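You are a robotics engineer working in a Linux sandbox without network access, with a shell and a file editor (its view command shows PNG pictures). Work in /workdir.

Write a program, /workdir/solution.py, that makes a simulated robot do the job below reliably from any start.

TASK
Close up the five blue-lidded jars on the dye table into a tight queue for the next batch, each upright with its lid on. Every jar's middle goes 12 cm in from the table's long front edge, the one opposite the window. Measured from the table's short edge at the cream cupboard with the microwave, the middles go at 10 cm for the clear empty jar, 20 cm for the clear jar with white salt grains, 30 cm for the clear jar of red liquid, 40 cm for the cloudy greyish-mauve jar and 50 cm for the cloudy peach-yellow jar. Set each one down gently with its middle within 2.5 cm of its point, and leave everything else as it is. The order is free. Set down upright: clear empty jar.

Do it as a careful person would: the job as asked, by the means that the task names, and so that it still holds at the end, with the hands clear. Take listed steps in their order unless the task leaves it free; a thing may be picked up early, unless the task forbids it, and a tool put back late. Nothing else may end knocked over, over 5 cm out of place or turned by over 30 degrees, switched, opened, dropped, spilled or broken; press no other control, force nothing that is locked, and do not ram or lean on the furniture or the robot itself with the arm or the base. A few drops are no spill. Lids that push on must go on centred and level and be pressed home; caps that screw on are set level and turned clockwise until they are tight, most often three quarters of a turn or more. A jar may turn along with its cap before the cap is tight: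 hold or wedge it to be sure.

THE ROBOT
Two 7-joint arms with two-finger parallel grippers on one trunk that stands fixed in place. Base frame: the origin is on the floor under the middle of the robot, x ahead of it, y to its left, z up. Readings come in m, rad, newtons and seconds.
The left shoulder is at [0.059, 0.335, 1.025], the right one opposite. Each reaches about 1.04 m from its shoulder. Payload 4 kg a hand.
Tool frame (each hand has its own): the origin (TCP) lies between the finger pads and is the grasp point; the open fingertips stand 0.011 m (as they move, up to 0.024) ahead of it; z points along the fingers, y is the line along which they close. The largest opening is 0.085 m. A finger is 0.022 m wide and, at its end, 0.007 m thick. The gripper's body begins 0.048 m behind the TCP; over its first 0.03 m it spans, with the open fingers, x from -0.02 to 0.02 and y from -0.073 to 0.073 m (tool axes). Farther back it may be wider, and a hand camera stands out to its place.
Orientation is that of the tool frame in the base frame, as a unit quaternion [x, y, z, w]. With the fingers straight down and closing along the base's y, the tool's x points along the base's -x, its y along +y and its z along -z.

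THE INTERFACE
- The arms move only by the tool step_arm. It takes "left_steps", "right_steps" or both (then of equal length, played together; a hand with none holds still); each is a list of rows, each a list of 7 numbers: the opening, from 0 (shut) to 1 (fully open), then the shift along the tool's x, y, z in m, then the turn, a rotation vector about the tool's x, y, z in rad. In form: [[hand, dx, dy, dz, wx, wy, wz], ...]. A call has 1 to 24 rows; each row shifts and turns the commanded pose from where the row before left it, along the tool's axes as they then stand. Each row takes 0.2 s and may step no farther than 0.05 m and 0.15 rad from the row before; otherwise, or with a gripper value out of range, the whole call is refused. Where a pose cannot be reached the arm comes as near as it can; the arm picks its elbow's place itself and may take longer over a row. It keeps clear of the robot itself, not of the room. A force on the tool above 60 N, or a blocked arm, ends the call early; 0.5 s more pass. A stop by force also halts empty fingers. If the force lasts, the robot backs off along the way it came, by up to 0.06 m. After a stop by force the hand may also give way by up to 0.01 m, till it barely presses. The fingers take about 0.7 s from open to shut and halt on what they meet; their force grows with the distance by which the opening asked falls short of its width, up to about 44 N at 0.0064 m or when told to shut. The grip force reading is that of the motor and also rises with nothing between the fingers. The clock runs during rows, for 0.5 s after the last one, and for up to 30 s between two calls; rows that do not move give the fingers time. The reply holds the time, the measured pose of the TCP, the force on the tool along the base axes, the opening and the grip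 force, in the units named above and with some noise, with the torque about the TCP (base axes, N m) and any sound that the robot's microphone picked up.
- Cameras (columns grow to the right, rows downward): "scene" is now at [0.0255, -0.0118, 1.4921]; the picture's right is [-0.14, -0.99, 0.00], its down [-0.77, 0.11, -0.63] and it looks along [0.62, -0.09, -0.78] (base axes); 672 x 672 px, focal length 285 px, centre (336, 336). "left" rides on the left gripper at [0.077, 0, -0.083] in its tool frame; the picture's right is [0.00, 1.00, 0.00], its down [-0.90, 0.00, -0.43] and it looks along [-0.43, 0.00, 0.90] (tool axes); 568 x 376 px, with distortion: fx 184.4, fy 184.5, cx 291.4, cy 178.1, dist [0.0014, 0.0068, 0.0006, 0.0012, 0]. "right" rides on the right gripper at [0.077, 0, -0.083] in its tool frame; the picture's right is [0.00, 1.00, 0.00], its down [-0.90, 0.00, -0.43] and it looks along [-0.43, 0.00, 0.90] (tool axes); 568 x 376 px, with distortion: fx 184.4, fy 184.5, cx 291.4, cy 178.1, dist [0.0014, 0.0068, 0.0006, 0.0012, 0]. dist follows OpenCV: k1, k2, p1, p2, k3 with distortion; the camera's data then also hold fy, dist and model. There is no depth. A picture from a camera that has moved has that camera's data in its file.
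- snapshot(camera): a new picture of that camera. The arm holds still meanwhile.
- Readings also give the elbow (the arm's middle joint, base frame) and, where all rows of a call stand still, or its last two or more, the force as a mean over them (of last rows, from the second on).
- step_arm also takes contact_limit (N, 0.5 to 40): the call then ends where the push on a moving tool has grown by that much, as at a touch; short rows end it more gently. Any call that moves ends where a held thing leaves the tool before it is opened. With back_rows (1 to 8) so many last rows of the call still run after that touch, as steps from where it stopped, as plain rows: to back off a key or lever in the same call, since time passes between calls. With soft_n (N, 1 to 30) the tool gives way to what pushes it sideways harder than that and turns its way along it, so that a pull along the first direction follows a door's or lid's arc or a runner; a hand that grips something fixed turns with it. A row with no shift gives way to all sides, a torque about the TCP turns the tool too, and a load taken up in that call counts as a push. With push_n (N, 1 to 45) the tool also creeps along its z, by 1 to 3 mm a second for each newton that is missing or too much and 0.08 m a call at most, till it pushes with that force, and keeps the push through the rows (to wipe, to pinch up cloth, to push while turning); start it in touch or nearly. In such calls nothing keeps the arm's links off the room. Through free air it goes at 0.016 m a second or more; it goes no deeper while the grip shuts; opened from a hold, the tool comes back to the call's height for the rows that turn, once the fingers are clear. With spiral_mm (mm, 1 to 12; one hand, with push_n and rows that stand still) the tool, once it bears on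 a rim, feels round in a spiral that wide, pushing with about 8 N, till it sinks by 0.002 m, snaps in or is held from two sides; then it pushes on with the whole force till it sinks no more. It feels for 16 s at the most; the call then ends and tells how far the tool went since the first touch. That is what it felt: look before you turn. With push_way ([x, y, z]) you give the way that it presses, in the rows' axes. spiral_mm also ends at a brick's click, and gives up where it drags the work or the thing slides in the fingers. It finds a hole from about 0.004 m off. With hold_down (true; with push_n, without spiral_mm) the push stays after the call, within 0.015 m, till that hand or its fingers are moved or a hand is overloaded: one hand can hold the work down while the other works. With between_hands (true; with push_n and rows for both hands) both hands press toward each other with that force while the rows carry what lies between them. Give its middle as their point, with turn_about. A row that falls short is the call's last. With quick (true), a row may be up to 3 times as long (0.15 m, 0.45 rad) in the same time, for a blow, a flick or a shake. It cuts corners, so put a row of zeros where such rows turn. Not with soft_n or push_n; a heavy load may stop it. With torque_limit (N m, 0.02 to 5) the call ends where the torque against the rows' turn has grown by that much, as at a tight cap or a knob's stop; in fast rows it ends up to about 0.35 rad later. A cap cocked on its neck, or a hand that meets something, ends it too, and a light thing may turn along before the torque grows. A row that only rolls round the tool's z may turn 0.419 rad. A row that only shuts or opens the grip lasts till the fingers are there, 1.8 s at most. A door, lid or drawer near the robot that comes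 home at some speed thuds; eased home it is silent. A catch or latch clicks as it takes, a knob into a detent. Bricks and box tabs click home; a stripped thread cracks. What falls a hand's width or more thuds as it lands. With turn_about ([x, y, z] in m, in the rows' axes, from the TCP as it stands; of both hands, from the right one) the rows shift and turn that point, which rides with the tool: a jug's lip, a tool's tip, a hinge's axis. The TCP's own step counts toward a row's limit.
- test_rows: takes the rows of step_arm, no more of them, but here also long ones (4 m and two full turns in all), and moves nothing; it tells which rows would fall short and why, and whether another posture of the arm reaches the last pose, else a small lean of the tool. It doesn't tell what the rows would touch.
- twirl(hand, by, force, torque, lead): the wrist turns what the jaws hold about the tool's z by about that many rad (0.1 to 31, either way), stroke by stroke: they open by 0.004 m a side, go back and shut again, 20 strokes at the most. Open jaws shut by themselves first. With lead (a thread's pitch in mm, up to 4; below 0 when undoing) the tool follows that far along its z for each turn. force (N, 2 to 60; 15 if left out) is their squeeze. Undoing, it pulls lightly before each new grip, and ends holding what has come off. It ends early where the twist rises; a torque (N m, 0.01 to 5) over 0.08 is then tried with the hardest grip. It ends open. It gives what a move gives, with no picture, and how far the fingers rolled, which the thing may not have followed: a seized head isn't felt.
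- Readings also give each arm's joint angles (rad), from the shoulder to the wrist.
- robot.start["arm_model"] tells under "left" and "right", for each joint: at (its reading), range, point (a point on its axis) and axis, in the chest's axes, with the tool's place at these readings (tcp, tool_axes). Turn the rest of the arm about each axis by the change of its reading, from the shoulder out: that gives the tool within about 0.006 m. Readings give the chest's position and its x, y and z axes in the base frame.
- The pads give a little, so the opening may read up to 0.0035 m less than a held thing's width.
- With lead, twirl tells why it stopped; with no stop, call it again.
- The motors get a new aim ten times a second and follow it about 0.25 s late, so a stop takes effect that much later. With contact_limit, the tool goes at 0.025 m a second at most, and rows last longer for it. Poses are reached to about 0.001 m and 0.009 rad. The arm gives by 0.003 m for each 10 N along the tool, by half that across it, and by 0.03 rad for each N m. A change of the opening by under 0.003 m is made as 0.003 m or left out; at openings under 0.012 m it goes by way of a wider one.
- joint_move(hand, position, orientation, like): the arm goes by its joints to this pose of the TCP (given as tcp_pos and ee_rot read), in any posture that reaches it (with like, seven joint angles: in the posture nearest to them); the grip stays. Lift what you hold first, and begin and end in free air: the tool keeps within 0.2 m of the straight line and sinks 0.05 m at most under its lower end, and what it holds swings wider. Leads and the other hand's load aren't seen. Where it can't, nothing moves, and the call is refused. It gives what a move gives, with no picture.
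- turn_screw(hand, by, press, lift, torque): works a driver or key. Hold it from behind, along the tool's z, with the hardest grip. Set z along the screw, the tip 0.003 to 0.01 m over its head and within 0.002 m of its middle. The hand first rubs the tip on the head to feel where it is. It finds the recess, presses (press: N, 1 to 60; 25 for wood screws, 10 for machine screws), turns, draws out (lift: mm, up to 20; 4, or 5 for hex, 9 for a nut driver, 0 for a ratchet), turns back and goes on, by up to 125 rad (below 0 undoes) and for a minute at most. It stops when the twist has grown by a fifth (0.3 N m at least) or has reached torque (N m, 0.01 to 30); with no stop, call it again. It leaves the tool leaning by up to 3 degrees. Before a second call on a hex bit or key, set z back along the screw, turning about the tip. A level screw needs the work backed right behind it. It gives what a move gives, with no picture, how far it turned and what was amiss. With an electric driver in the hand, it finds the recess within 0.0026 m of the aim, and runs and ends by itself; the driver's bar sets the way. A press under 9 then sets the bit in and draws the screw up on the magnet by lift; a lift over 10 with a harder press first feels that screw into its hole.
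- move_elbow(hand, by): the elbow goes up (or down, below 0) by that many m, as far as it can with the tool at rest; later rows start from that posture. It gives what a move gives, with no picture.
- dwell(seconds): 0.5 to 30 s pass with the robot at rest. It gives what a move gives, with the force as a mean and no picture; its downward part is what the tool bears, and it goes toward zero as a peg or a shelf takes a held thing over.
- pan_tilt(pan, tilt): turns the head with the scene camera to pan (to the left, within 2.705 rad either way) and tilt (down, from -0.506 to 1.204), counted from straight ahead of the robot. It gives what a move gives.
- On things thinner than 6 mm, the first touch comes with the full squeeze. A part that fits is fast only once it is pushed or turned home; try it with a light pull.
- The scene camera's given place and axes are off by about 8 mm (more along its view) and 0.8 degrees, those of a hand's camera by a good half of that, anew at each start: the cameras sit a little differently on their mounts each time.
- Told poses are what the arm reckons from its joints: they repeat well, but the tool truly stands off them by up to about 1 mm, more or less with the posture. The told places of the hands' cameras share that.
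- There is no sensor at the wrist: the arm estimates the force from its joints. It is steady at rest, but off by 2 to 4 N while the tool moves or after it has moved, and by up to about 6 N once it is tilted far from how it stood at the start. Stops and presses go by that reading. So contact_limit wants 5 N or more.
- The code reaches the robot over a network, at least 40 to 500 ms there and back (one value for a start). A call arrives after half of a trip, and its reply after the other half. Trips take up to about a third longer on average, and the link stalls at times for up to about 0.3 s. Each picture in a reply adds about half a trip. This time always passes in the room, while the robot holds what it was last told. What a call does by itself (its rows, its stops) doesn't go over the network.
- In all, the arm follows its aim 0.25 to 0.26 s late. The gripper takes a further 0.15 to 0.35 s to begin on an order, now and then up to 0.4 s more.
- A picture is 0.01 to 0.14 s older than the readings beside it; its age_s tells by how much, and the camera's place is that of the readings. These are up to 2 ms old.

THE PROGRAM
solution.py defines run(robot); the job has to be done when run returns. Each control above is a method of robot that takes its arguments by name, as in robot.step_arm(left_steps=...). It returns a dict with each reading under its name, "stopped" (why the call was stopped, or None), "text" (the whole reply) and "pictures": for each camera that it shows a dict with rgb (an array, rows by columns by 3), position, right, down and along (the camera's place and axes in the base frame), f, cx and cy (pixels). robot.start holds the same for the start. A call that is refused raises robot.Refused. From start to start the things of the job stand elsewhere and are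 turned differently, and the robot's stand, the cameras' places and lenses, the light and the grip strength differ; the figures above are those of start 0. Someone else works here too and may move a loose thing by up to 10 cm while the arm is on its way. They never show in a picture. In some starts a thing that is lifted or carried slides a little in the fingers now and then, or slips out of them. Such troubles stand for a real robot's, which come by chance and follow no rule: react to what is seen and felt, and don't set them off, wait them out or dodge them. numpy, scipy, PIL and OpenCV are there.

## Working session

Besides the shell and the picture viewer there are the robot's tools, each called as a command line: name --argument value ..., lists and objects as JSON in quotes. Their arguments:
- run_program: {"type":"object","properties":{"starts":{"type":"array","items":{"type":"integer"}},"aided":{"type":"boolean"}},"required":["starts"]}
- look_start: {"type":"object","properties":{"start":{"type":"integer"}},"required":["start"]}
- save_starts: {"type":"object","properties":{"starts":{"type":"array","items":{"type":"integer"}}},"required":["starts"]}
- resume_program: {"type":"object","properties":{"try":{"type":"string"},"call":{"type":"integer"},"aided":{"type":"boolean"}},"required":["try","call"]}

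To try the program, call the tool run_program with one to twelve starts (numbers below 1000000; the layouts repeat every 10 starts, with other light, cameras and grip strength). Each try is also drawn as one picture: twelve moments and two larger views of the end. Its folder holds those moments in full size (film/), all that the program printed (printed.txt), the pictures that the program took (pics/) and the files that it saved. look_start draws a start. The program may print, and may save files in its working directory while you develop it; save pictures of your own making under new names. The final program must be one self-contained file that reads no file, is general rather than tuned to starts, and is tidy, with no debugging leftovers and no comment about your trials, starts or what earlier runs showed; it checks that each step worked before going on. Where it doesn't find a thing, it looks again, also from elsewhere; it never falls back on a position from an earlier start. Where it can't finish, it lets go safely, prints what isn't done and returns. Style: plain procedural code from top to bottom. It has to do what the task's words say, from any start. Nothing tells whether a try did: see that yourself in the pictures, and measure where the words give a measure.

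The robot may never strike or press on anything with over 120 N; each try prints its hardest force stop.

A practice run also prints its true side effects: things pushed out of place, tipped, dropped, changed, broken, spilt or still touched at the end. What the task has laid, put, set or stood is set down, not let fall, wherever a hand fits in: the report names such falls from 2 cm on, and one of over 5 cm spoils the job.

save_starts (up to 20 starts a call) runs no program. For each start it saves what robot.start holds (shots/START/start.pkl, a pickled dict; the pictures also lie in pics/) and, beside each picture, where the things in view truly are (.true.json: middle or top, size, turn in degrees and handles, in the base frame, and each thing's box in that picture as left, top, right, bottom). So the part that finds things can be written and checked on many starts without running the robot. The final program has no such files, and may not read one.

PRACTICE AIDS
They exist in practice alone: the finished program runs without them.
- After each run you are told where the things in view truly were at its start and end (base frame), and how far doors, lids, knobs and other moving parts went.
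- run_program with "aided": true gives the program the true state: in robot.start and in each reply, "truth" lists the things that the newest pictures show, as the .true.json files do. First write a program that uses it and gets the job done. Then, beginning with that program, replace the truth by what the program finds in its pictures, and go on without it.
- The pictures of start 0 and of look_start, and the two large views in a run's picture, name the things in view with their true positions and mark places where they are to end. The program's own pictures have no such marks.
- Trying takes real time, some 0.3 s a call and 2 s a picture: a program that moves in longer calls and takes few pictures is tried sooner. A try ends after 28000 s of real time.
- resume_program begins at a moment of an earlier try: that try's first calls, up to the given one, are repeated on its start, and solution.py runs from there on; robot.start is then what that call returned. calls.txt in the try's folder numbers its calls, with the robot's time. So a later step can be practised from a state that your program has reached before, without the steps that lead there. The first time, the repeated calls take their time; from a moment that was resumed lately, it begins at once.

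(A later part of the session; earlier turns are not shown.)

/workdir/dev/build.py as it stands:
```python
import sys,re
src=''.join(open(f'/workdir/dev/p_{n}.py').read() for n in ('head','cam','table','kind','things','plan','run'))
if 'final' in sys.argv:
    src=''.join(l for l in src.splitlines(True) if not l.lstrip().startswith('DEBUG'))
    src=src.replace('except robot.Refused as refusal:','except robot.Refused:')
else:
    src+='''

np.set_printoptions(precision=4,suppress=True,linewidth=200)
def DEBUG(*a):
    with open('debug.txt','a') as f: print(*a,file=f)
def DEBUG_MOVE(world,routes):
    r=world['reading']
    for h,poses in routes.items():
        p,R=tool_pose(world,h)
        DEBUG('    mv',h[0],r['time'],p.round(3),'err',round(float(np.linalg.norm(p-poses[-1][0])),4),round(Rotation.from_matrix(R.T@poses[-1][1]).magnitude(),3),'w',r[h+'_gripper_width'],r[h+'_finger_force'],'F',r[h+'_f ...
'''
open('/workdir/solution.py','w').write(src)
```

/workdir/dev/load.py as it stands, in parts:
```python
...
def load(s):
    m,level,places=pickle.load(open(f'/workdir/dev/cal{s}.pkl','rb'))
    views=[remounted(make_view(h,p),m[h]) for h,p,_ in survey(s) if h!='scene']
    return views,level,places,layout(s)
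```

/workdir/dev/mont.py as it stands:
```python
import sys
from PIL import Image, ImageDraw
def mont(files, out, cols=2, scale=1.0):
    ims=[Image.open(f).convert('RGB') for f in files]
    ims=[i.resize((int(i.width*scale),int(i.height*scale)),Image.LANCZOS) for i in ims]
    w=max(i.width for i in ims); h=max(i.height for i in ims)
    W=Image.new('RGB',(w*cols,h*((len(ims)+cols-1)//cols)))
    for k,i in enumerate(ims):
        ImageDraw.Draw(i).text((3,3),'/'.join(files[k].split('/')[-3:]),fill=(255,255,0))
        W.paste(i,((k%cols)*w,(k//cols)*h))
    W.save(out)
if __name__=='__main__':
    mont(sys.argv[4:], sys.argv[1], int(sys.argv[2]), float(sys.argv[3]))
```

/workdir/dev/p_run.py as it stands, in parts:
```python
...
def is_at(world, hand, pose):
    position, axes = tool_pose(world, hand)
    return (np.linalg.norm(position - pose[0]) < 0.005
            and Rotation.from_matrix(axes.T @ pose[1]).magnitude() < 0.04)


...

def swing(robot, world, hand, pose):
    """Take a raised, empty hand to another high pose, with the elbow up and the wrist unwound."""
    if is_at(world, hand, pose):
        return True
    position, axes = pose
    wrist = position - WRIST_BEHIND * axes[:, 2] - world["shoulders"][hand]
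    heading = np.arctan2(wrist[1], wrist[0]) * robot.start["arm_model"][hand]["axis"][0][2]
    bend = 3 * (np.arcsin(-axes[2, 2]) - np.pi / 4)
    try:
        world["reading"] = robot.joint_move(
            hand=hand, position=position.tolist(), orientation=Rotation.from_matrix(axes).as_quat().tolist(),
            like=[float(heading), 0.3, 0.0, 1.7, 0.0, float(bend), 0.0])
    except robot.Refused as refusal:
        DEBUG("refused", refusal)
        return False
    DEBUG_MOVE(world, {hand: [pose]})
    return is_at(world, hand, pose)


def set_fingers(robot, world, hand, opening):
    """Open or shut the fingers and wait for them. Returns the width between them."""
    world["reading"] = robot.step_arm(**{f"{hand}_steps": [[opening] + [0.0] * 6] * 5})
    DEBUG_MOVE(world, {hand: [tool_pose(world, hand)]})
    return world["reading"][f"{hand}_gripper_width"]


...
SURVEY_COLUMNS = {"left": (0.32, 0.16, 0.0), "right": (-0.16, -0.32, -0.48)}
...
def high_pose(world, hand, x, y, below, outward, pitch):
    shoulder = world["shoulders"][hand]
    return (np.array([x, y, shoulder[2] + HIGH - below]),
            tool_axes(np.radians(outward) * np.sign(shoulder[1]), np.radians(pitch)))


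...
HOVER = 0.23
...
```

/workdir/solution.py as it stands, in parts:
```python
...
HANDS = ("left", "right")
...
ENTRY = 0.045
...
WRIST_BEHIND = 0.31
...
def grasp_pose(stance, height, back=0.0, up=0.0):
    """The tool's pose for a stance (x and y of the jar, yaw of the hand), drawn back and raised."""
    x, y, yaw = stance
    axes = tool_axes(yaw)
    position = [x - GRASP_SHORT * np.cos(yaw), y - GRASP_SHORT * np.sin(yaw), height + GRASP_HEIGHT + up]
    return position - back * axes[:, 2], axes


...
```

View /workdir/runs/008_start0/film.png

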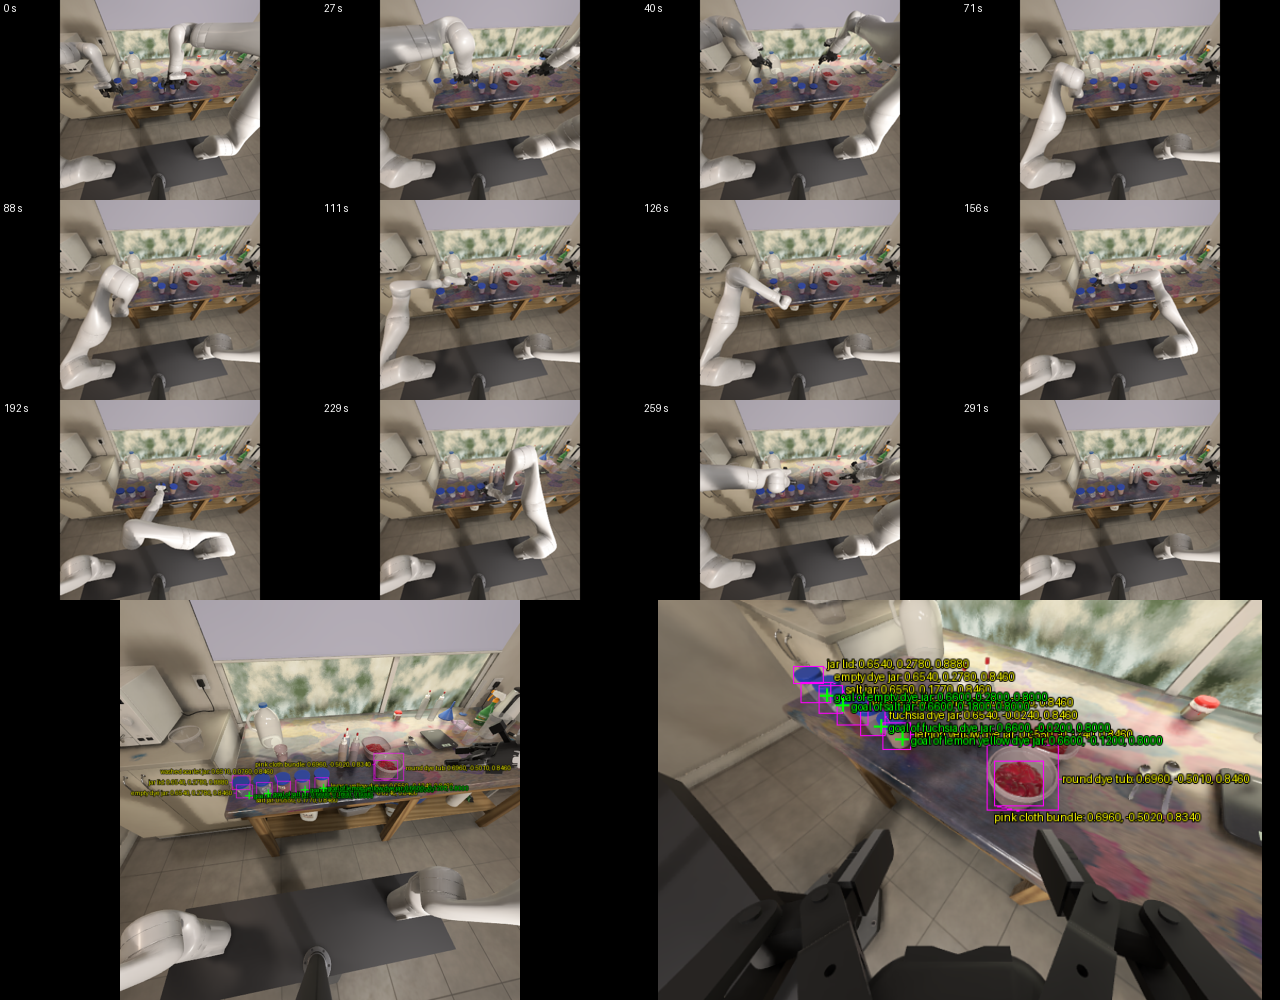

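```bash
cd /workdir/runs/008_start0; ls; wc debug.txt; grep -v '   lid' debug.txt | cut -c1-230 | sed -n '22,85p'
```

```text
calls.txt
debug.txt
film
film.png
pics
printed.txt
solution.py
  283  4728 26697 debug.txt
       [-0.,  1.]]), 'height': np.float64(0.8003959932235382)} 0.8953959932235381 {'left': array([ 0.0016,  0.0037, -0.0012, -0.0035,  0.0001, -0.002 ]), 'right': array([ 0.0037, -0.0017,  0.001 ,  0.006 , -0.0038,  0.0012])}
groups [18, 18, 15, 15, 12] [[0.6717, -0.1354], [0.7901, -0.0711], [0.7877, 0.1577], [0.645, -0.2545], [0.8243, 0.3338]]
contents [ 0.6717 -0.1354] [ 0.1173 -0.1322] -5.8104606
contents [ 0.7901 -0.0711] [ 0.0128 -0.0948] -3.8332942
contents [0.7877 0.1577] [ 0.3193 -0.1243] nan
contents [ 0.645  -0.2545] [0.1874 0.028 ] nan
contents [0.8243 0.3338] [ 0.0398 -0.0861] -5.7686424
jars {'mauve': array([ 0.6717, -0.1354]), 'salt': array([ 0.7901, -0.0711]), 'red': array([0.7877, 0.1577]), 'peach': array([ 0.645 , -0.2545]), 'empty': array([0.8243, 0.3338])} []
plan 0.012 True [('empty', 'left', [0.824, 0.334, 0.262], [0.654, 0.278, 0.262]), ('salt', 'left', [0.79, -0.071, -1.047], [0.654, 0.178, 0.524]), ('red', 'right', [0.788, 0.158, 1.047], [0.654, 0.078, 0.524]), ('mauve', 'right', 
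MOVE empty left 43.1
    mv r 60.3 [ 0.42  -0.54   1.129] err 0.0006 0.008 w 0.0853 0.1 F [-0.7, -0.3, 0.5] q [-2.02  0.56 -1.27  1.74 -0.52  1.12  1.66] elb [-0.04 -0.52  1.38]  
    mv l 65.6 [0.777 0.321 1.107] err 0.0007 0.007 w 0.0853 0.1 F [0.1, 0.6, -0.2] q [ 0.74  0.56  0.87  1.68 -0.11 -0.01 -0.36] elb [0.23 0.18 1.38]  
test every row is in reach
  target empty 0.045 0.23 (array([0.0003, 0.0003]), 60)
    mv l 67.8 [0.778 0.323 0.988] err 0.0014 0.009 w 0.0853 0.1 F [-0.3, 0.2, 0.5] q [ 0.65  0.74  0.72  1.82 -0.27 -0.33 -0.3 ] elb [0.29 0.16 1.33]  
  target empty 0.045 0.11 (array([ 0.0001, -0.0003]), 60)
    mv l 69.5 [0.778 0.32  0.927] err 0.0011 0.006 w 0.0853 0.0 F [1.1, -0.1, -0.1] q [ 0.6   0.86  0.65  1.85 -0.27 -0.47 -0.35] elb [0.33 0.15 1.3 ]  
  target empty 0.045 0.05 (array([ 0.0005, -0.0002]), 57)
    mv l 71.0 [0.779 0.321 0.877] err 0.0005 0.005 w 0.0853 0.1 F [0.6, -0.1, -0.2] q [ 0.56  0.96  0.6   1.85 -0.29 -0.56 -0.39] elb [0.35 0.15 1.26]  
  target empty 0.045 0 (array([-0.0003,  0.0004]), 60)
    mv l 72.6 [0.817 0.332 0.858] err 0.0005 0.007 w 0.0853 0.1 F [1.4, 2.0, -0.2] q [ 0.51  1.03  0.6   1.72 -0.26 -0.52 -0.42] elb [0.38 0.16 1.24]  
  target empty 0 0 (array([-0.0002,  0.    ]), 51)
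    mv l 75.5 [0.816 0.331 0.859] err 0.0 0.0 w 0.0693 43.8 F [1.8, 0.6, 1.8] q [ 0.51  1.03  0.6   1.71 -0.26 -0.5  -0.41] elb [0.38 0.16 1.24]  
    mv l 76.3 [0.817 0.332 0.87 ] err 0.0011 0.009 w 0.0693 43.4 F [2.4, 0.4, -0.1] q [ 0.52  1.02  0.61  1.71 -0.28 -0.49 -0.4 ] elb [0.37 0.16 1.24]  
  held (array([ 0.0011, -0.0002, -0.0005]), np.float64(0.0107), 54)
    mv l 79.3 [0.727 0.325 0.871] err 0.0009 0.004 w 0.0693 43.8 F [0.5, -0.4, -0.9] q [ 0.6   0.93  0.6   2.03 -0.28 -0.71 -0.41] elb [0.34 0.14 1.27]  
  held (array([ 0.0012, -0.0001, -0.0003]), np.float64(0.012), 56)
    mv l 82.2 [0.646 0.276 0.871] err 0.0011 0.007 w 0.0693 44.3 F [0.0, 0.4, -0.5] q [ 0.82  0.9   0.62  2.24 -0.44 -0.79 -0.41] elb [0.29 0.09 1.28]  
  held (array([ 0.0012, -0.0003, -0.0009]), np.float64(0.0119), 51)
  held (array([ 0.0012, -0.0002, -0.0009]), np.float64(0.0119), 51)
    mv l 84.3 [0.646 0.277 0.859] err 0.0016 0.003 w 0.0693 44.0 F [-0.5, 0.1, 3.8] q [ 0.8   0.93  0.6   2.23 -0.45 -0.82 -0.43] elb [0.3  0.09 1.27]  
  held (array([ 0.0013, -0.0001, -0.0008]), np.float64(-0.0004), 50)
    mv l 86.6 [0.646 0.277 0.857] err 0.0 0.0 w 0.0853 0.1 F [-0.3, -0.1, 1.0] q [ 0.8   0.94  0.6   2.23 -0.45 -0.82 -0.44] elb [0.3  0.09 1.27]  
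  held (array([ 0.001 , -0.0001,  0.0013]), np.float64(-0.0004), 49)
    mv l 88.2 [0.607 0.266 0.876] err 0.0006 0.002 w 0.0853 0.1 F [1.0, -0.3, -0.9] q [ 0.89  0.87  0.61  2.34 -0.5  -0.84 -0.42] elb [0.27 0.08 1.29]  
    mv l 90.8 [0.607 0.266 1.107] err 0.0005 0.001 w 0.0853 0.1 F [-0.2, 0.3, -0.3] q [ 1.57  0.46  1.51  2.14 -0.86 -0.09  0.31] elb [0.07 0.14 1.4 ]  
placed empty True True [0.0007 0.0011]
MOVE salt left 90.8
    mv l 99.9 [ 0.766 -0.029  1.107] err 0.0008 0.005 w 0.0853 0.0 F [-0.6, 1.2, -1.8] q [-0.23  0.95 -1.03  1.15 -0.04  0.46  0.93] elb [0.39 0.42 1.27]  
test every row is in reach
  target salt 0.045 0.23 (array([0.0002, 0.0005]), 60)
    mv l 102.2 [ 0.766 -0.028  0.988] err 0.0011 0.004 w 0.0853 0.1 F [-1.6, 0.1, -0.1] q [-0.26  1.13 -1.07  1.29  0.01  0.26  1.06] elb [0.42 0.44 1.21]  
  target salt 0.045 0.11 (array([-0.0004,  0.0001]), 60)
    mv l 103.9 [ 0.766 -0.028  0.927] err 0.0005 0.01 w 0.0853 0.1 F [0.0, 0.4, -1.5] q [-0.28  1.25 -1.08  1.34  0.06  0.15  1.12] elb [0.44 0.45 1.16]  
  target salt 0.045 0.05 (array([-0.0004,  0.0006]), 58)
    mv l 105.4 [ 0.765 -0.027  0.877] err 0.0004 0.005 w 0.0853 0.1 F [-0.3, 1.3, -1.1] q [-0.28  1.36 -1.11  1.33  0.1   0.12  1.18] elb [0.45 0.45 1.12]  
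  target salt 0.045 0 (array([ 0.0002, -0.0001]), 59)
    mv l 106.9 [ 0.785 -0.064  0.858] err 0.001 0.007 w 0.0853 0.0 F [-1.2, 0.3, -0.2] q [-0.18  1.4  -1.08  1.19  0.1   0.15  1.17] elb [0.47 0.41 1.1 ]  
  target salt 0 0 (array([-0.0006, -0.    ]), 53)
    mv l 109.7 [ 0.785 -0.064  0.858] err 0.0 0.0 w 0.0688 43.5 F [-1.4, 0.7, 0.7] q [-0.18  1.4  -1.08  1.2   0.1   0.14  1.17] elb [0.47 0.41 1.1 ]  
    mv l 111.3 [ 0.785 -0.063  0.87 ] err 0.0005 0.006 w 0.0688 43.5 F [0.0, -0.5, -1.0] q [-0.18  1.38 -1.08  1.21  0.09  0.14  1.15] elb [0.46 0.41 1.11]  
  held (array([-0.0003, -0.0008,  0.0002]), np.float64(0.0119), 54)
    mv l 115.0 [0.782 0.001 0.872] err 0.0011 0.005 w 0.0688 43.4 F [0.1, -0.5, -0.3] q [ 0.09  1.12 -0.72  1.59 -0.53 -0.82  0.92] elb [0.43 0.3  1.21]  
  held (array([ 0.0011, -0.0009,  0.0002]), np.float64(0.0133), 56)
    mv l 118.1 [0.684 0.111 0.871] err 0.0011 0.003 w 0.0688 44.0 F [-0.2, 1.4, -1.4] q [-0.12  1.03 -0.76  2.06 -0.36 -1.07  0.74] elb [0.41 0.38 1.25]  
  held (array([ 0.0017, -0.001 ,  0.0002]), np.float64(0.0125), 51)
    mv l 121.3 [0.646 0.174 0.87 ] err 0.0011 0.004 w 0.0688 43.5 F [1.5, -1.4, -0.2] q [ 0.22  1.1  -0.8   1.82 -1.16 -1.64  0.62] elb [0.43 0.26 1.22]  
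  held (array([0.0025, 0.0003, 0.0001]), np.float64(0.0112), 48)
  held (array([0.0027, 0.0003, 0.0002]), np.float64(0.0113), 47)
    mv l 123.7 [0.648 0.174 0.858] err 0.0023 0.005 w 0.0688 43.8 F [1.6, -0.1, 2.6] q [ 0.22  1.12 -0.78  1.81 -1.14 -1.63  0.6 ] elb [0.43 0.25 1.21]  
  held (array([0.0024, 0.0006, 0.    ]), np.float64(-0.0002), 51)
    mv l 125.9 [0.647 0.174 0.857] err 0.0 0.0 w 0.0853 0.0 F [1.6, 0.2, 1.2] q [ 0.22  1.12 -0.78  1.81 -1.14 -1.63  0.59] elb [0.43 0.25 1.21]  
  held (array([0.0024, 0.0003, 0.001 ]), np.float64(-0.0003), 50)
    mv l 127.5 [0.611 0.153 0.876] err 0.0007 0.002 w 0.0853 0.0 F [1.2, -0.7, 0.1] q [ 0.28  1.09 -0.83  1.86 -1.22 -1.71  0.56] elb [0.42 0.24 1.22]  
```

```bash
cd /workdir/runs/008_start0; grep -E 'MOVE|mv|placed|groups|contents' debug.txt | sed -n '62,200p' | sed -E 's/ err.* q / q /' | cut -c1-130 | awk '/MOVE/{n=0} {n++; if (n<4 || n%3==0 || $0 !~ /mv/) print}'; grep '   lid' debug.txt | awk '{print $(NF-2), $(NF-1), $NF}' | sort -n | tail -5
```

```text
    mv r 147.8 [0.762 0.114 0.988] q [-0.07  1.12 -0.97  1.2   0.02  0.19  0.94] elb [ 0.44 -0.36  1.21]  
    mv r 149.5 [0.762 0.117 0.928] q [-0.08  1.24 -1.01  1.23  0.07  0.1   1.  ] elb [ 0.45 -0.37  1.17]  
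    mv r 151.0 [0.762 0.115 0.877] q [-0.09  1.34 -1.03  1.23  0.12  0.06  1.05] elb [ 0.47 -0.37  1.13]  
    mv r 156.0 [0.783 0.151 0.87 ] q [ 0.02  1.37 -1.    1.07  0.11  0.11  1.03] elb [ 0.47 -0.33  1.11]  
    mv r 162.8 [0.644 0.073 0.871] q [ 0.13  1.08 -0.82  1.9  -0.41 -0.97  0.87] elb [ 0.43 -0.29  1.23]  
    mv r 169.7 [0.608 0.052 0.875] q [ 0.12  1.05 -0.82  2.04 -0.39 -1.07  0.8 ] elb [ 0.42 -0.29  1.24]  
placed red True True [-0.0028 -0.0013]
MOVE mauve right 172.9
    mv r 181.8 [ 0.625 -0.123  1.108] q [ 1.61  0.67  1.36  1.85  0.49  0.27 -1.31] elb [ 0.06 -0.06  1.35]  
    mv r 184.2 [ 0.624 -0.125  0.987] q [ 1.54  0.97  1.31  2.    0.36  0.   -1.43] elb [0.08 0.02 1.26]  
    mv r 188.7 [ 0.664 -0.134  0.859] q [ 1.39  1.31  1.2   1.95  0.21 -0.2  -1.56] elb [0.14 0.07 1.13]  
    mv r 194.8 [ 0.666 -0.063  0.87 ] q [ 1.45  1.29  1.2   1.86  0.26 -0.14 -1.58] elb [0.12 0.07 1.14]  
    mv r 201.3 [ 0.648 -0.026  0.854] q [ 1.22  1.38  1.26  2.11  0.37 -1.26 -1.31] elb [0.21 0.06 1.1 ]  
    mv r 208.2 [ 0.611 -0.047  1.108] q [ 1.45  0.81  1.74  2.05  1.14 -1.06 -1.57] elb [ 0.11 -0.02  1.31]  
placed mauve True True [ 0.0011 -0.0006]
MOVE peach right 208.2
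    mv r 213.2 [ 0.603 -0.279  1.107] q [-0.03  0.17  0.31  2.1   1.46 -0.79 -1.02] elb [ 0.13 -0.34  1.44]  
    mv r 215.5 [ 0.603 -0.28   0.987] q [-0.06  0.46  0.3   2.28  1.06 -0.99 -0.48] elb [ 0.25 -0.35  1.4 ]  
    mv r 220.2 [ 0.638 -0.258  0.858] q [-0.01  0.86  0.26  2.22  0.78 -1.2  -0.22] elb [ 0.38 -0.34  1.3 ]  
    mv r 226.5 [ 0.646 -0.185  0.871] q [ 0.16  0.82  0.21  2.21  0.59 -1.11 -0.21] elb [ 0.37 -0.29  1.31]  
    mv r 234.1 [ 0.648 -0.127  0.858] q [ 0.3   0.86  0.18  2.18  0.42 -1.08 -0.19] elb [ 0.37 -0.24  1.3 ]  
placed peach True True [ 0.0013 -0.0014]
    mv l 252.6 [0.469 0.159 1.131] q [ 0.03  0.04 -0.55  1.66  0.31  1.06 -0.68] elb [0.07 0.34 1.44]  
    mv r 255.4 [ 0.471 -0.478  1.13 ] q [ 0.19 -0.03  0.68  1.72 -0.23  1.04  0.57] elb [ 0.05 -0.34  1.44]  
    mv l 261.4 [0.55  0.16  1.049] q [ 0.15  0.11 -0.33  2.1   1.15  0.27 -1.31] elb [0.11 0.33 1.44]  
    mv r 265.4 [ 0.549 -0.16   1.049] q [ 1.48  0.15  1.16  2.14  0.11  0.11 -0.3 ] elb [ 0.08 -0.26  1.44]  
    mv l 271.4 [0.669 0.16  1.129] q [-0.14  0.48 -0.68  1.2   0.38  1.04 -0.16] elb [0.25 0.36 1.4 ]  
    mv r 274.2 [ 0.67  -0.481  1.128] q [-0.22  0.49  0.36  1.1  -0.59  1.26  0.95] elb [ 0.25 -0.38  1.4 ]  
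groups [18, 18, 16, 14, 10] [[0.6556, -0.1232], [0.6549, -0.0229], [0.6518, 0.0764], [0.6555, 0.1776], [0.6548, 0.279]]
contents [ 0.6556 -0.1232] [0.1765 0.0491] nan
contents [ 0.6549 -0.0229] [ 0.1443 -0.1615] -5.787694
contents [0.6518 0.0764] [ 0.2673 -0.1296] nan
contents [0.6555 0.1776] [ 0.0088 -0.1421] -3.654682
contents [0.6548 0.279 ] [ 0.0249 -0.2129] -5.575649
2.5 0.0015 34
3.0 0.0017 50
3.2 0.0014 39
3.8 0.0015 34
4.2 0.0013 30
```

```bash
cd /workdir/runs/008_start0; ls film; python3 ../../dev/mont.py /tmp/m.png 2 0.9 $(ls film/* | sed -n '8,9p')
```

```text
00_0s.png
01_27s.png
02_40s.png
03_71s.png
04_88s.png
05_111s.png
06_126s.png
07_156s.png
08_192s.png
09_229s.png
10_259s.png
11_291s.png
```

View /tmp/m.png

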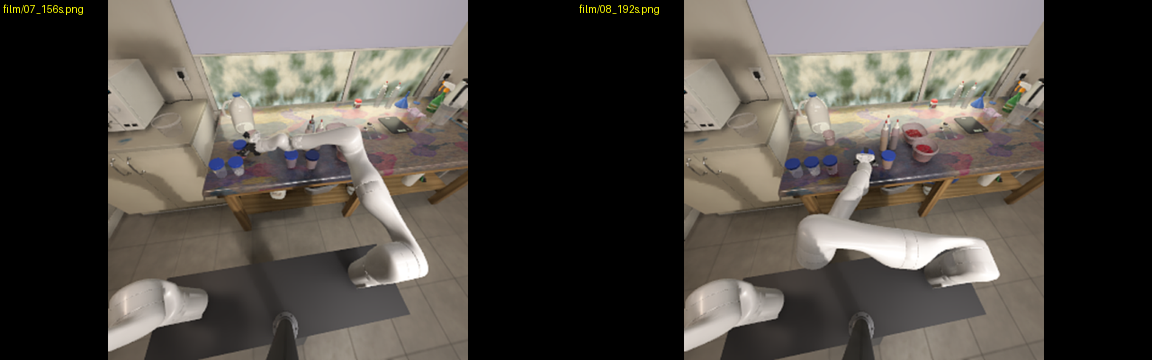

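```bash
cd /workdir; python3 - <<'EOF'
s=open('dev/p_run.py').read()
a=s.index('def swing'); b=s.index('def set_fingers')
s=s[:a]+'''def upright_posture(robot, hand, pose):
    """Joint angles that put the tool at this pose with the elbow up and the wrist unwound."""
    model = robot.start["arm_model"][hand]
    target = pose[0] - robot.start["chest position"]

    def misfit(angles):
        position, axes = np.array(model["tcp"]), np.transpose(model["tool_axes"])
        for point, axis, change in reversed(list(zip(model["point"], model["axis"], angles - model["at"]))):
            turn = Rotation.from_rotvec(np.multiply(axis, change)).as_matrix()
            position, axes = point + turn @ (position - point), turn @ axes
        return np.r_[4 * (position - target), Rotation.from_matrix(axes.T @ pose[1]).as_rotvec(), angles[2]]

    # A level hand bends up from the forearm, a steep one bends down.
    bend = np.sign(np.arcsin(-pose[1][2, 2]) - np.pi / 4)
    wrist = target - WRIST_BEHIND * pose[1][:, 2] - model["point"][1]
    heading = np.arctan2(wrist[1], wrist[0]) * model["axis"][0][2]
    limits = np.array([2.8, 2.1, 2.8, 2.5, 2.1, 2.0, 2.1])
    fits = [least_squares(misfit, [np.clip(heading, -2, 2), 0.3, 0, 1.7, roll, bend, -roll], bounds=(-limits, limits))
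            for roll in (0, -1.5, 1.5)]
    return min(fits, key=lambda fit: fit.cost + 1e-4 * np.sum((fit.x[4:] - [0, 3 * bend, 0]) ** 2)).x


def swing(robot, world, hand, pose):
    """Take a raised, empty hand to another high pose by its joints."""
    if not is_at(world, hand, pose):
        try:
            world["reading"] = robot.joint_move(
                hand=hand, position=pose[0].tolist(), orientation=Rotation.from_matrix(pose[1]).as_quat().tolist(),
                like=upright_posture(robot, hand, pose).tolist())
        except robot.Refused as refusal:
            DEBUG("refused", refusal)
            return False
        DEBUG_MOVE(world, {hand: [pose]})
    return is_at(world, hand, pose)


'''+s[b:]
open('dev/p_run.py','w').write(s)
EOF
python3 dev/build.py; cat > /tmp/t1.py <<'EOF'
import sys,pickle,time; sys.path.insert(0,'/workdir')
from solution import *
class R: start=pickle.load(open('/workdir/shots/0/start.pkl','rb'))
w={'shoulders':{h:np.array(R.start['chest position'])+R.start['arm_model'][h]['point'][1] for h in HANDS}}
for h,st in (('left',(0.824,0.334,0.26)),('left',(0.79,-0.07,-1.05)),('right',(0.788,0.158,1.05)),('right',(0.67,-0.135,-0.26)),('right',(0.645,-0.255,0.52)),('left',(0.67,-0.135,-0.26)),('left',(0.79,0.16,-0.52)),('left',(0.9,0.2,0))):
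    t=time.time(); print(h,st,upright_posture(R,h,grasp_pose(st,0.8,ENTRY,HOVER)).round(2),round(time.time()-t,2))
for h in HANDS:
    print(h,upright_posture(R,h,high_pose(w,h,0.42,0.54*np.sign(w['shoulders'][h][1]),0,-35,32)).round(2))
    print(h,upright_posture(R,h,high_pose(w,h,0.47,SURVEY_COLUMNS[h][0],0,0,63)).round(2))
EOF
python3 /tmp/t1.py
```

```text
left (0.824, 0.334, 0.26) [ 0.18  0.46  0.    1.67 -1.39 -0.4   1.18] 0.08
left (0.79, -0.07, -1.05) [ 0.2   0.73  0.    1.17  1.87 -0.79 -1.53] 0.07
right (0.788, 0.158, 1.05) [ 0.34  0.78  0.    1.06  1.93 -0.68 -1.67] 0.13
right (0.67, -0.135, -0.26) [ 0.76  0.36  0.    1.83 -1.66 -0.89  1.11] 0.06
right (0.645, -0.255, 0.52) [-0.29  0.17 -0.    2.1   1.46 -0.72 -1.  ] 0.06
left (0.67, -0.135, -0.26) [ 0.91  0.51 -0.    1.58 -1.6  -0.58  1.29] 0.05
left (0.79, 0.16, -0.52) [ 0.01  0.44 -0.    1.7   1.42 -0.46 -1.18] 0.05
left (0.9, 0.2, 0) [ 0.25  0.61  0.    1.39 -1.64 -0.22  1.53] 0.07
left [-1.19  0.26 -0.    1.77 -0.97  1.51  2.08]
left [ 0.03 -0.1  -0.    1.79  0.02  0.98 -0.04]
right [-1.19  0.25 -0.    1.77 -0.97  1.51  2.08]
right [ 0.56  0.02  0.    1.68  0.28  1.05 -0.65]
```

run_program --starts '[1,2,3,4,5]'

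```text
start 1: the program ran to its end; ended at 351 s after 206 calls; force stops 0; side effects: none; picture: runs/009_start1/film.png
truly, at the start (base frame, m): empty dye jar middle [0.784, 0.185, 0.846], turned -9.0 degrees; dyeing area top [0.86, -0.19, 0.8], turned -90.0 degrees; salt jar middle [0.77, -0.223, 0.846], turned -90.0 degrees; washed scarlet jar middle [0.759, -0.074, 0.846], turned 141.0 degrees; fuchsia dye jar middle [0.641, -0.293, 0.846], turned 93.0 degrees; lemon yellow dye jar middle [0.601, -0.413, 0.846], turned -90.0 degrees; jar lid middle [0.641, -0.293, 0.888], turned 93.0 degrees; jar lid middle [0.601, -0.413, 0.888], turned -90.0 degrees; nozzle cap middle [0.752, -0.317, 0.982], turned -90.0 degrees; red nozzle tip middle [0.756, -0.387, 1.003], turned -90.0 degrees; nozzle cap middle [0.756, -0.387, 0.982], turned -90.0 degrees; yellow dye bottle middle [0.752, -0.317, 0.885], turned -90.0 degrees; jar lid middle [0.77, -0.223, 0.888], turned -90.0 degrees; nozzle cap middle [0.81, -0.345, 0.982], turned -90.0 degrees; fuchsia dye bottle middle [0.756, -0.387, 0.885], turned -90.0 degrees; jar lid middle [0.759, -0.074, 0.888], turned 141.0 degrees
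truly, at the end (base frame, m): empty dye jar middle [0.603, 0.227, 0.846], turned -24.0 degrees; dyeing area top [0.86, -0.19, 0.8], turned -90.0 degrees; salt jar middle [0.603, 0.126, 0.846], turned -93.0 degrees; washed scarlet jar middle [0.603, 0.027, 0.846], turned 143.0 degrees; fuchsia dye jar middle [0.605, -0.074, 0.846], turned 168.0 degrees; lemon yellow dye jar middle [0.601, -0.175, 0.846], turned -5.0 degrees; round dye tub middle [0.646, -0.551, 0.846], turned -80.0 degrees; pink cloth bundle middle [0.646, -0.552, 0.834]; red nozzle tip middle [0.756, -0.387, 1.003], turned -90.0 degrees; nozzle cap middle [0.756, -0.387, 0.982], turned -90.0 degrees; red nozzle tip middle [0.752, -0.317, 1.003], turned -90.0 degrees; nozzle cap middle [0.752, -0.317, 0.982], turned -90.0 degrees; jar lid middle [0.603, 0.227, 0.888], turned -24.0 degrees; fuchsia dye bottle middle [0.756, -0.387, 0.885], turned -90.0 degrees
All five jars stand in the queue.

start 2: the program ran to its end; ended at 298 s after 204 calls; force stops 0; side effects: none; picture: runs/009_start2/film.png
truly, at the start (base frame, m): empty dye jar middle [0.807, 0.282, 0.846], turned -142.0 degrees; dyeing area top [0.91, -0.09, 0.8], turned -90.0 degrees; salt jar middle [0.82, -0.104, 0.846], turned -90.0 degrees; washed scarlet jar middle [0.816, 0.117, 0.846], turned -179.0 degrees; fuchsia dye jar middle [0.678, -0.136, 0.846], turned -16.0 degrees; lemon yellow dye jar middle [0.651, -0.295, 0.846], turned -90.0 degrees; jar lid middle [0.678, -0.136, 0.888], turned -16.0 degrees; jar lid middle [0.651, -0.295, 0.888], turned -90.0 degrees; jar lid middle [0.807, 0.282, 0.888], turned -142.0 degrees; jar lid middle [0.816, 0.117, 0.888], turned -179.0 degrees; yellow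 dye bottle middle [0.802, -0.217, 0.885], turned -90.0 degrees; jar lid middle [0.82, -0.104, 0.888], turned -90.0 degrees; fuchsia dye bottle middle [0.806, -0.287, 0.885], turned -90.0 degrees
truly, at the end (base frame, m): empty dye jar middle [0.653, 0.328, 0.846], turned -142.0 degrees; dyeing area top [0.91, -0.09, 0.8], turned -90.0 degrees; salt jar middle [0.65, 0.228, 0.846], turned 0.0 degrees; washed scarlet jar middle [0.653, 0.129, 0.846], turned 180.0 degrees; fuchsia dye jar middle [0.652, 0.028, 0.846], turned -1.0 degrees; lemon yellow dye jar middle [0.652, -0.071, 0.846], turned -31.0 degrees; jar lid middle [0.653, 0.328, 0.888], turned -142.0 degrees; round dye tub middle [0.696, -0.451, 0.846], turned -80.0 degrees; pink cloth bundle middle [0.696, -0.452, 0.834]
All five jars stand in the queue.

start 3: the program ran to its end; ended at 343 s after 231 calls; force stops 0; side effects: none; picture: runs/009_start3/film.png
truly, at the start (base frame, m): empty dye jar middle [0.88, 0.317, 0.846], turned -90.0 degrees; dyeing area top [0.96, -0.14, 0.8], turned -90.0 degrees; salt jar middle [0.874, -0.061, 0.846], turned 169.0 degrees; washed scarlet jar middle [0.851, 0.217, 0.846], turned 104.0 degrees; fuchsia dye jar middle [0.752, -0.104, 0.846], turned 83.0 degrees; lemon yellow dye jar middle [0.755, -0.221, 0.846], turned 84.0 degrees; jar lid middle [0.752, -0.104, 0.888], turned 83.0 degrees; jar lid middle [0.755, -0.221, 0.888], turned 84.0 degrees; jar lid middle [0.851, 0.217, 0.888], turned 104.0 degrees; jar lid middle [0.88, 0.317, 0.888], turned -90.0 degrees; red nozzle tip middle [0.852, -0.267, 1.003], turned -90.0 degrees; nozzle cap middle [0.852, -0.267, 0.982], turned -90.0 degrees
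truly, at the end (base frame, m): empty dye jar middle [0.7, 0.279, 0.846], turned -90.0 degrees; dyeing area top [0.96, -0.14, 0.8], turned -90.0 degrees; salt jar middle [0.7, 0.179, 0.846], turned 154.0 degrees; washed scarlet jar middle [0.7, 0.081, 0.846], turned 105.0 degrees; fuchsia dye jar middle [0.698, -0.018, 0.846], turned 68.0 degrees; lemon yellow dye jar middle [0.7, -0.118, 0.846], turned 83.0 degrees; round dye tub middle [0.746, -0.501, 0.846], turned -80.0 degrees; pink cloth bundle middle [0.746, -0.502, 0.834]
All five jars stand in the queue.

start 4: the program ran to its end; ended at 319 s after 230 calls; force stops 0; side effects: none; picture: runs/009_start4/film.png
truly, at the start (base frame, m): empty dye jar middle [0.782, 0.305, 0.846], turned -43.0 degrees; dyeing area top [0.91, -0.14, 0.8], turned -90.0 degrees; salt jar middle [0.809, -0.051, 0.846], turned 7.0 degrees; washed scarlet jar middle [0.797, 0.104, 0.846], turned -147.0 degrees; fuchsia dye jar middle [0.708, -0.109, 0.846], turned -2.0 degrees; lemon yellow dye jar middle [0.669, -0.241, 0.846], turned -177.0 degrees; jar lid middle [0.669, -0.241, 0.888], turned -177.0 degrees; jar lid middle [0.708, -0.109, 0.888], turned -2.0 degrees; nozzle cap middle [0.802, -0.267, 0.982], turned -90.0 degrees; jar lid middle [0.809, -0.051, 0.888], turned 7.0 degrees; yellow dye bottle middle [0.802, -0.267, 0.885], turned -90.0 degrees; nozzle cap middle [0.806, -0.337, 0.982], turned -90.0 degrees; fuchsia dye bottle middle [0.806, -0.337, 0.885], turned -90.0 degrees; nozzle cap middle [0.86, -0.296, 0.982], turned -90.0 degrees; jar lid middle [0.797, 0.104, 0.888], turned -147.0 degrees; turquoise dye bottle middle [0.86, -0.295, 0.885], turned -90.0 degrees
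truly, at the end (base frame, m): empty dye jar middle [0.653, 0.277, 0.846], turned -42.0 degrees; dyeing area top [0.91, -0.14, 0.8], turned -90.0 degrees; salt jar middle [0.653, 0.176, 0.846], turned 97.0 degrees; washed scarlet jar middle [0.654, 0.077, 0.846], turned -118.0 degrees; fuchsia dye jar middle [0.653, -0.023, 0.846], turned 42.0 degrees; lemon yellow dye jar middle [0.653, -0.124, 0.846], turned -177.0 degrees; round dye tub middle [0.696, -0.501, 0.846], turned -80.0 degrees; pink cloth bundle middle [0.696, -0.502, 0.834]; jar lid middle [0.653, 0.277, 0.888], turned -42.0 degrees
All five jars stand in the queue.

start 5: the program ran to its end; ended at 404 s after 232 calls; force stops 0; side effects: none; picture: runs/009_start5/film.png
truly, at the start (base frame, m): empty dye jar middle [0.847, 0.217, 0.846], turned 135.0 degrees; dyeing area top [0.91, -0.14, 0.8], turned -90.0 degrees; salt jar middle [0.883, -0.123, 0.846], turned -78.0 degrees; washed scarlet jar middle [0.856, 0.06, 0.846], turned -169.0 degrees; fuchsia dye jar middle [0.717, -0.161, 0.846], turned 100.0 degrees; lemon yellow dye jar middle [0.706, -0.281, 0.846], turned -129.0 degrees; jar lid middle [0.706, -0.281, 0.888], turned -129.0 degrees; jar lid middle [0.717, -0.161, 0.888], turned 100.0 degrees; nozzle cap middle [0.802, -0.267, 0.982], turned -90.0 degrees; red nozzle tip middle [0.806, -0.337, 1.003], turned -90.0 degrees; nozzle cap middle [0.806, -0.337, 0.982], turned -90.0 degrees; yellow dye bottle middle [0.802, -0.267, 0.885], turned -90.0 degrees; fuchsia dye bottle middle [0.806, -0.337, 0.885], turned -90.0 degrees; nozzle cap middle [0.86, -0.296, 0.982], turned -90.0 degrees; round dye tub middle [0.696, -0.501, 0.846], turned -80.0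 degrees; pink cloth bundle middle [0.696, -0.502, 0.834]
truly, at the end (base frame, m): empty dye jar middle [0.655, 0.275, 0.846], turned 135.0 degrees; dyeing area top [0.91, -0.14, 0.8], turned -90.0 degrees; salt jar middle [0.653, 0.175, 0.846], turned -79.0 degrees; washed scarlet jar middle [0.653, 0.075, 0.846], turned 177.0 degrees; fuchsia dye jar middle [0.652, -0.025, 0.846], turned 97.0 degrees; lemon yellow dye jar middle [0.654, -0.125, 0.846], turned -129.0 degrees; round dye tub middle [0.696, -0.501, 0.846], turned -80.0 degrees; pink cloth bundle middle [0.696, -0.502, 0.834]; jar lid middle [0.655, 0.275, 0.888], turned 135.0 degrees
All five jars stand in the queue.
```

```bash
cd /workdir; cat > dev/summ.py <<'EOF'
import sys,re,numpy as np
for d in sys.argv[1:]:
    L=open(d+'/debug.txt').read().splitlines()
    print('==',d,'|',open(d+'/printed.txt').read().strip().replace('\n',' / ')[:400])
    num=lambda s:[float(x) for x in re.findall(r'-?\d+\.\d*(?:e-?\d+)?',s)]
    cur=None
    def flush():
        if cur:
            h=np.array(cur['held']) if cur['held'] else np.zeros((1,4))
            print(f"  {cur['name']:22s} held xy{np.linalg.norm(h[:,:2],axis=1).max()*1000:.0f} dz{h[:,2].min()*1000:.0f}..{h[:,2].max()*1000:.0f} n{cur['n']} tn{cur['tn']} elb{cur['elb']:.2f} err{cur['err']*1000:.0f} w{min(cur['w'] or [0]):.4f}-{max(cur['w'] or [0]):.4f} F{cur['F']:.0f} {cur['notes']}")
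    for l in L:
        if l.startswith('MOVE'):
            flush(); cur=dict(name=l[5:],held=[],elb=9,err=0,w=[],notes='',n=99,tn=99,F=0)
        elif l.startswith('groups'):
            flush(); cur=None; print('  ',l[:l.index(']')+1])
        elif l.startswith('plan'): print('  ',l[:17])
        elif l.startswith('refused') or (l.startswith('test') and 'every row is in reach' not in l): print('  ',l[:300])
        elif l.startswith('    mv') and not cur:
            if not l.rstrip().endswith(']'): print(l[:20],l[l.rindex(']')+1:])
        elif cur is None: continue
        elif l.startswith('  held'):
            if 'None' in l: cur['notes']+=' [held None]'
            else: cur['held'].append(num(l.replace('float64',''))[:4]); cur['n']=min(cur['n'],int(l.split()[-1][:-1]))
        elif l.startswith('  target'):
            if 'None' in l: cur['notes']+=' ['+l.strip()+']'
            else: cur['tn']=min(cur['tn'],int(l.split()[-1][:-1]))
        elif l.startswith('    mv'):
            cur['elb']=min(cur['elb'],num(l[l.index('elb'):])[2]); cur['err']=max(cur['err'],num(l[l.index('err'):])[0])
            cur['F']=max(cur['F'],np.linalg.norm(num(l[l.index(' F '):])[:3]))
            w=num(l[l.index(' w '):])[0]
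            if w<0.084: cur['w'].append(w)
            t=l[l.index(']',l.index('elb'))+1:].strip()
            if t: cur['notes']+=' ['+t.replace('the force on the tool changed by as much as was asked','touch')[:90]+']'
        elif l.startswith('placed') and 'True True' not in l: cur['notes']+=' '+l
    flush()
EOF
python3 dev/summ.py runs/009_start*
```

```text
== runs/009_start1 | All five jars stand in the queue.
   groups [18, 17, 15, 15, 10]
   plan 0.012 True [
  red left 46.0          held xy2 dz-0..2 n51 tn52 elb1.22 err2 w0.0689-0.0693 F4 
  salt left 114.3        held xy1 dz-1..1 n47 tn50 elb1.11 err2 w0.0680-0.0689 F4 
  empty left 155.4       held xy1 dz-1..-1 n47 tn60 elb1.27 err2 w0.0685-0.0685 F4  [stopped in row 4 (left hand): touch; the commanded pose now lies on the row's line, as far]
  mauve right 194.6      held xy2 dz-1..1 n48 tn60 elb1.30 err2 w0.0689-0.0689 F4 
  peach right 248.3      held xy4 dz-0..5 n46 tn59 elb1.29 err2 w0.0664-0.0689 F4 
   groups [18, 16, 16, 14, 11]
== runs/009_start2 | All five jars stand in the queue.
   groups [18, 18, 17, 14, 14]
   plan 0.012 True [
  empty left 43.6        held xy2 dz-1..1 n49 tn60 elb1.26 err2 w0.0688-0.0688 F3 
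  salt left 105.5        held xy3 dz-0..2 n45 tn54 elb1.00 err2 w0.0681-0.0681 F4 
  red right 144.7        held xy2 dz0..0 n49 tn52 elb1.22 err3 w0.0681-0.0681 F6 
  mauve right 188.3      held xy2 dz-1..1 n47 tn52 elb1.29 err2 w0.0683-0.0683 F6 
  peach right 216.7      held xy2 dz0..2 n45 tn60 elb1.29 err2 w0.0688-0.0688 F5 
   groups [18, 18, 15, 12, 10]
== runs/009_start3 | All five jars stand in the queue.
   groups [18, 17, 12, 12, 8]
   plan 0.012 True [
  red left 39.9          held xy2 dz0..0 n51 tn55 elb1.24 err3 w0.0688-0.0688 F3 
  mauve left 104.9       held xy1 dz-1..2 n53 tn57 elb1.23 err2 w0.0688-0.0688 F3 
  salt left 132.1        held xy2 dz0..1 n54 tn55 elb1.11 err3 w0.0680-0.0680 F4  [stopped in row 5 (left hand): touch; the commanded pose now lies on the row's line, as far]
  mauve right 169.3      held xy1 dz-3..-3 n47 tn49 elb1.29 err1 w0.0691-0.0691 F3 
  peach right 218.2      held xy2 dz-3..-3 n49 tn38 elb1.28 err2 w0.0680-0.0680 F3 
  empty left 245.4       held xy2 dz-0..2 n55 tn58 elb1.22 err2 w0.0688-0.0688 F4 
   groups [18, 18, 16, 15, 12]
== runs/009_start4 | All five jars stand in the queue.
   groups [18, 18, 17, 15, 12]
   plan 0.012 True [
  empty left 40.1        held xy2 dz-1..1 n54 tn56 elb1.28 err2 w0.0684-0.0684 F4 
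  red left 105.1         held xy1 dz-1..0 n58 tn60 elb1.18 err2 w0.0688-0.0688 F5 
  salt left 133.2        held xy1 dz-1..0 n55 tn58 elb1.20 err2 w0.0688-0.0688 F5 
  red left 170.0         held xy3 dz-1..1 n52 tn60 elb1.13 err2 w0.0684-0.0684 F5 
  mauve right 203.3      held xy2 dz-0..2 n47 tn56 elb1.27 err2 w0.0688-0.0688 F4 
  peach right 243.7      held xy1 dz0..0 n49 tn54 elb1.30 err2 w0.0677-0.0677 F5  [stopped in row 5 (right hand): touch; the commanded pose now lies on the row's line, as fa]
   groups [18, 18, 15, 14, 10]
== runs/009_start5 | All five jars stand in the queue.
   groups [18, 15, 13, 13, 12]
   plan 0.012 True [
  mauve left 50.3        held xy4 dz-0..4 n52 tn54 elb1.23 err2 w0.0680-0.0691 F5 
  peach right 128.0      held xy2 dz-2..-1 n54 tn53 elb1.29 err2 w0.0684-0.0684 F5 
  red left 178.1         held xy1 dz-1..-0 n55 tn54 elb1.21 err2 w0.0680-0.0680 F6 
  empty left 227.6       held xy2 dz-2..1 n52 tn52 elb1.25 err2 w0.0688-0.0688 F5 
  salt left 262.2        held xy1 dz-2..-0 n57 tn57 elb1.13 err2 w0.0684-0.0684 F5  [stopped in row 5 (left hand): touch; the commanded pose now lies on the row's line, as far]
  empty left 306.0       held xy2 dz-2..1 n49 tn60 elb1.27 err2 w0.0691-0.0691 F5 
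   groups [18, 18, 16, 14, 11]
```

```bash
cd /workdir; awk '/MOVE salt/{f=1} /MOVE red/{f=0} f' runs/009_start2/debug.txt | grep ' mv ' | sed -E 's/ err.* q / q /' | cut -c1-120;  awk '/MOVE peach/{f=1} /placed peach/{f=0} f' runs/009_start1/debug.txt | grep -E ' mv |held' | sed -E 's/ q .*//; s/np.float64//' | cut -c1-120 | tail -22
```

```text
    mv l 108.9 [ 0.796 -0.064  1.106] q [ 0.27  0.83  0.06  0.98  1.91 -0.8  -1.67] elb [0.36 0.25 1.31]  
    mv l 111.3 [ 0.797 -0.063  0.985] q [ 0.2   0.95 -0.09  1.13  1.73 -0.67 -1.28] elb [0.4  0.27 1.27]  
    mv l 112.8 [ 0.796 -0.064  0.926] q [ 0.18  1.04 -0.14  1.17  1.62 -0.64 -1.1 ] elb [0.42 0.27 1.24]  
    mv l 114.2 [ 0.796 -0.062  0.876] q [ 0.16  1.12 -0.18  1.18  1.52 -0.62 -0.94] elb [0.43 0.27 1.21]  
    mv l 115.7 [ 0.816 -0.098  0.856] q [ 0.23  1.21 -0.14  1.01  1.6  -0.61 -1.08] elb [0.44 0.24 1.17]  
    mv l 118.4 [ 0.815 -0.098  0.856] q [ 0.23  1.21 -0.14  1.01  1.59 -0.6  -1.07] elb [0.44 0.24 1.17]  
    mv l 119.9 [ 0.817 -0.099  0.87 ] q [ 0.23  1.19 -0.14  1.01  1.6  -0.61 -1.09] elb [0.44 0.24 1.18]  
    mv l 123.9 [ 0.773 -0.018  0.868] q [ 0.54  0.97  0.2   1.62  0.3  -0.61 -0.36] elb [0.36 0.16 1.26]  
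    mv l 128.9 [0.731 0.039 0.87 ] q [ 1.36  1.62  1.61  1.38 -0.96  0.59 -0.75] elb [ 0.16 -0.08  1.  ]  
    mv l 132.5 [0.695 0.134 0.868] q [ 1.39  1.57  1.53  1.63 -1.    0.48 -0.64] elb [ 0.15 -0.08  1.02]  
    mv l 135.4 [0.645 0.223 0.868] q [ 1.32  1.24  1.16  1.97 -1.14 -0.06 -0.25] elb [ 0.17 -0.05  1.16]  
    mv l 136.5 [0.642 0.224 0.868] q [ 1.32  1.23  1.14  1.98 -1.14 -0.07 -0.25] elb [ 0.17 -0.05  1.16]  
    mv l 138.3 [0.643 0.224 0.856] q [ 1.31  1.24  1.12  1.98 -1.14 -0.1  -0.27] elb [ 0.17 -0.05  1.15]  
    mv l 140.7 [0.642 0.224 0.855] q [ 1.31  1.25  1.11  1.98 -1.14 -0.1  -0.27] elb [ 0.17 -0.05  1.15]  
    mv l 142.3 [0.606 0.203 0.875] q [ 1.48  1.31  1.28  2.04 -1.18  0.07 -0.29] elb [ 0.11 -0.08  1.13]  
    mv l 144.7 [0.607 0.204 1.106] q [ 1.57  1.11  1.86  1.86 -0.82  0.58 -0.25] elb [ 0.07 -0.05  1.21]  
    mv r 258.3 [ 0.568 -0.38   1.107] err 0.0002 0.002 w 0.0853 0.1 F [1.8, -0.3, -2.2]
    mv r 261.0 [ 0.566 -0.38   0.987] err 0.0008 0.002 w 0.0853 0.1 F [0.3, 1.4, -1.6]
    mv r 262.9 [ 0.567 -0.381  0.928] err 0.0006 0.008 w 0.0853 0.0 F [0.1, 0.1, -2.1]
    mv r 264.7 [ 0.565 -0.381  0.878] err 0.0006 0.006 w 0.0853 0.0 F [0.6, -0.1, -0.5]
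    mv r 266.5 [ 0.595 -0.41   0.858] err 0.0004 0.004 w 0.0853 0.0 F [1.3, 1.2, -1.7]
    mv r 269.9 [ 0.595 -0.409  0.858] err 0.0 0.0 w 0.0689 41.8 F [1.8, 1.3, -0.9]
    mv r 270.9 [ 0.593 -0.41   0.869] err 0.0014 0.006 w 0.0689 42.0 F [-0.4, -0.3, -3.4]
  held (array([-0.0002, -0.0017, -0.0004]), (0.0106), 60)
    mv r 274.3 [ 0.604 -0.308  0.87 ] err 0.0011 0.008 w 0.0689 41.3 F [-0.1, -1.4, -1.7]
  held (array([-0.0011, -0.0014, -0.0004]), (0.0117), 60)
    mv r 279.0 [ 0.665 -0.244  0.871] err 0.0007 0.003 w 0.068 41.5 F [0.5, 0.9, -0.9]
  held (array([ 0.0018, -0.0018, -0.0004]), (0.012), 49)
    mv r 282.6 [ 0.599 -0.18   0.871] err 0.0012 0.003 w 0.0664 37.4 F [-1.0, 2.3, 1.1]
  held (array([0.0034, 0.0014, 0.0048]), (0.0172), 47)
    mv r 284.1 [ 0.595 -0.181  0.871] err 0.0005 0.003 w 0.0664 37.7 F [-1.0, 1.3, -0.8]
  held (array([0.0037, 0.0011, 0.0051]), (0.0179), 46)
    mv r 286.6 [ 0.595 -0.181  0.853] err 0.0018 0.006 w 0.0664 37.4 F [-0.3, 2.3, 3.5]
  held (array([0.0035, 0.0012, 0.0053]), (-0.0002), 56)
    mv r 290.0 [ 0.595 -0.181  0.853] err 0.0 0.0 w 0.0853 0.1 F [0.0, 2.4, 0.8]
  held (array([ 0.0017, -0.0009,  0.0048]), (-0.0006), 57)
    mv r 291.8 [ 0.566 -0.21   0.87 ] err 0.002 0.0 w 0.0853 0.0 F [-0.1, 1.8, 1.3]
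    mv r 294.6 [ 0.567 -0.209  1.108] err 0.0016 0.01 w 0.0853 0.2 F [-0.1, 2.4, -0.2]
```

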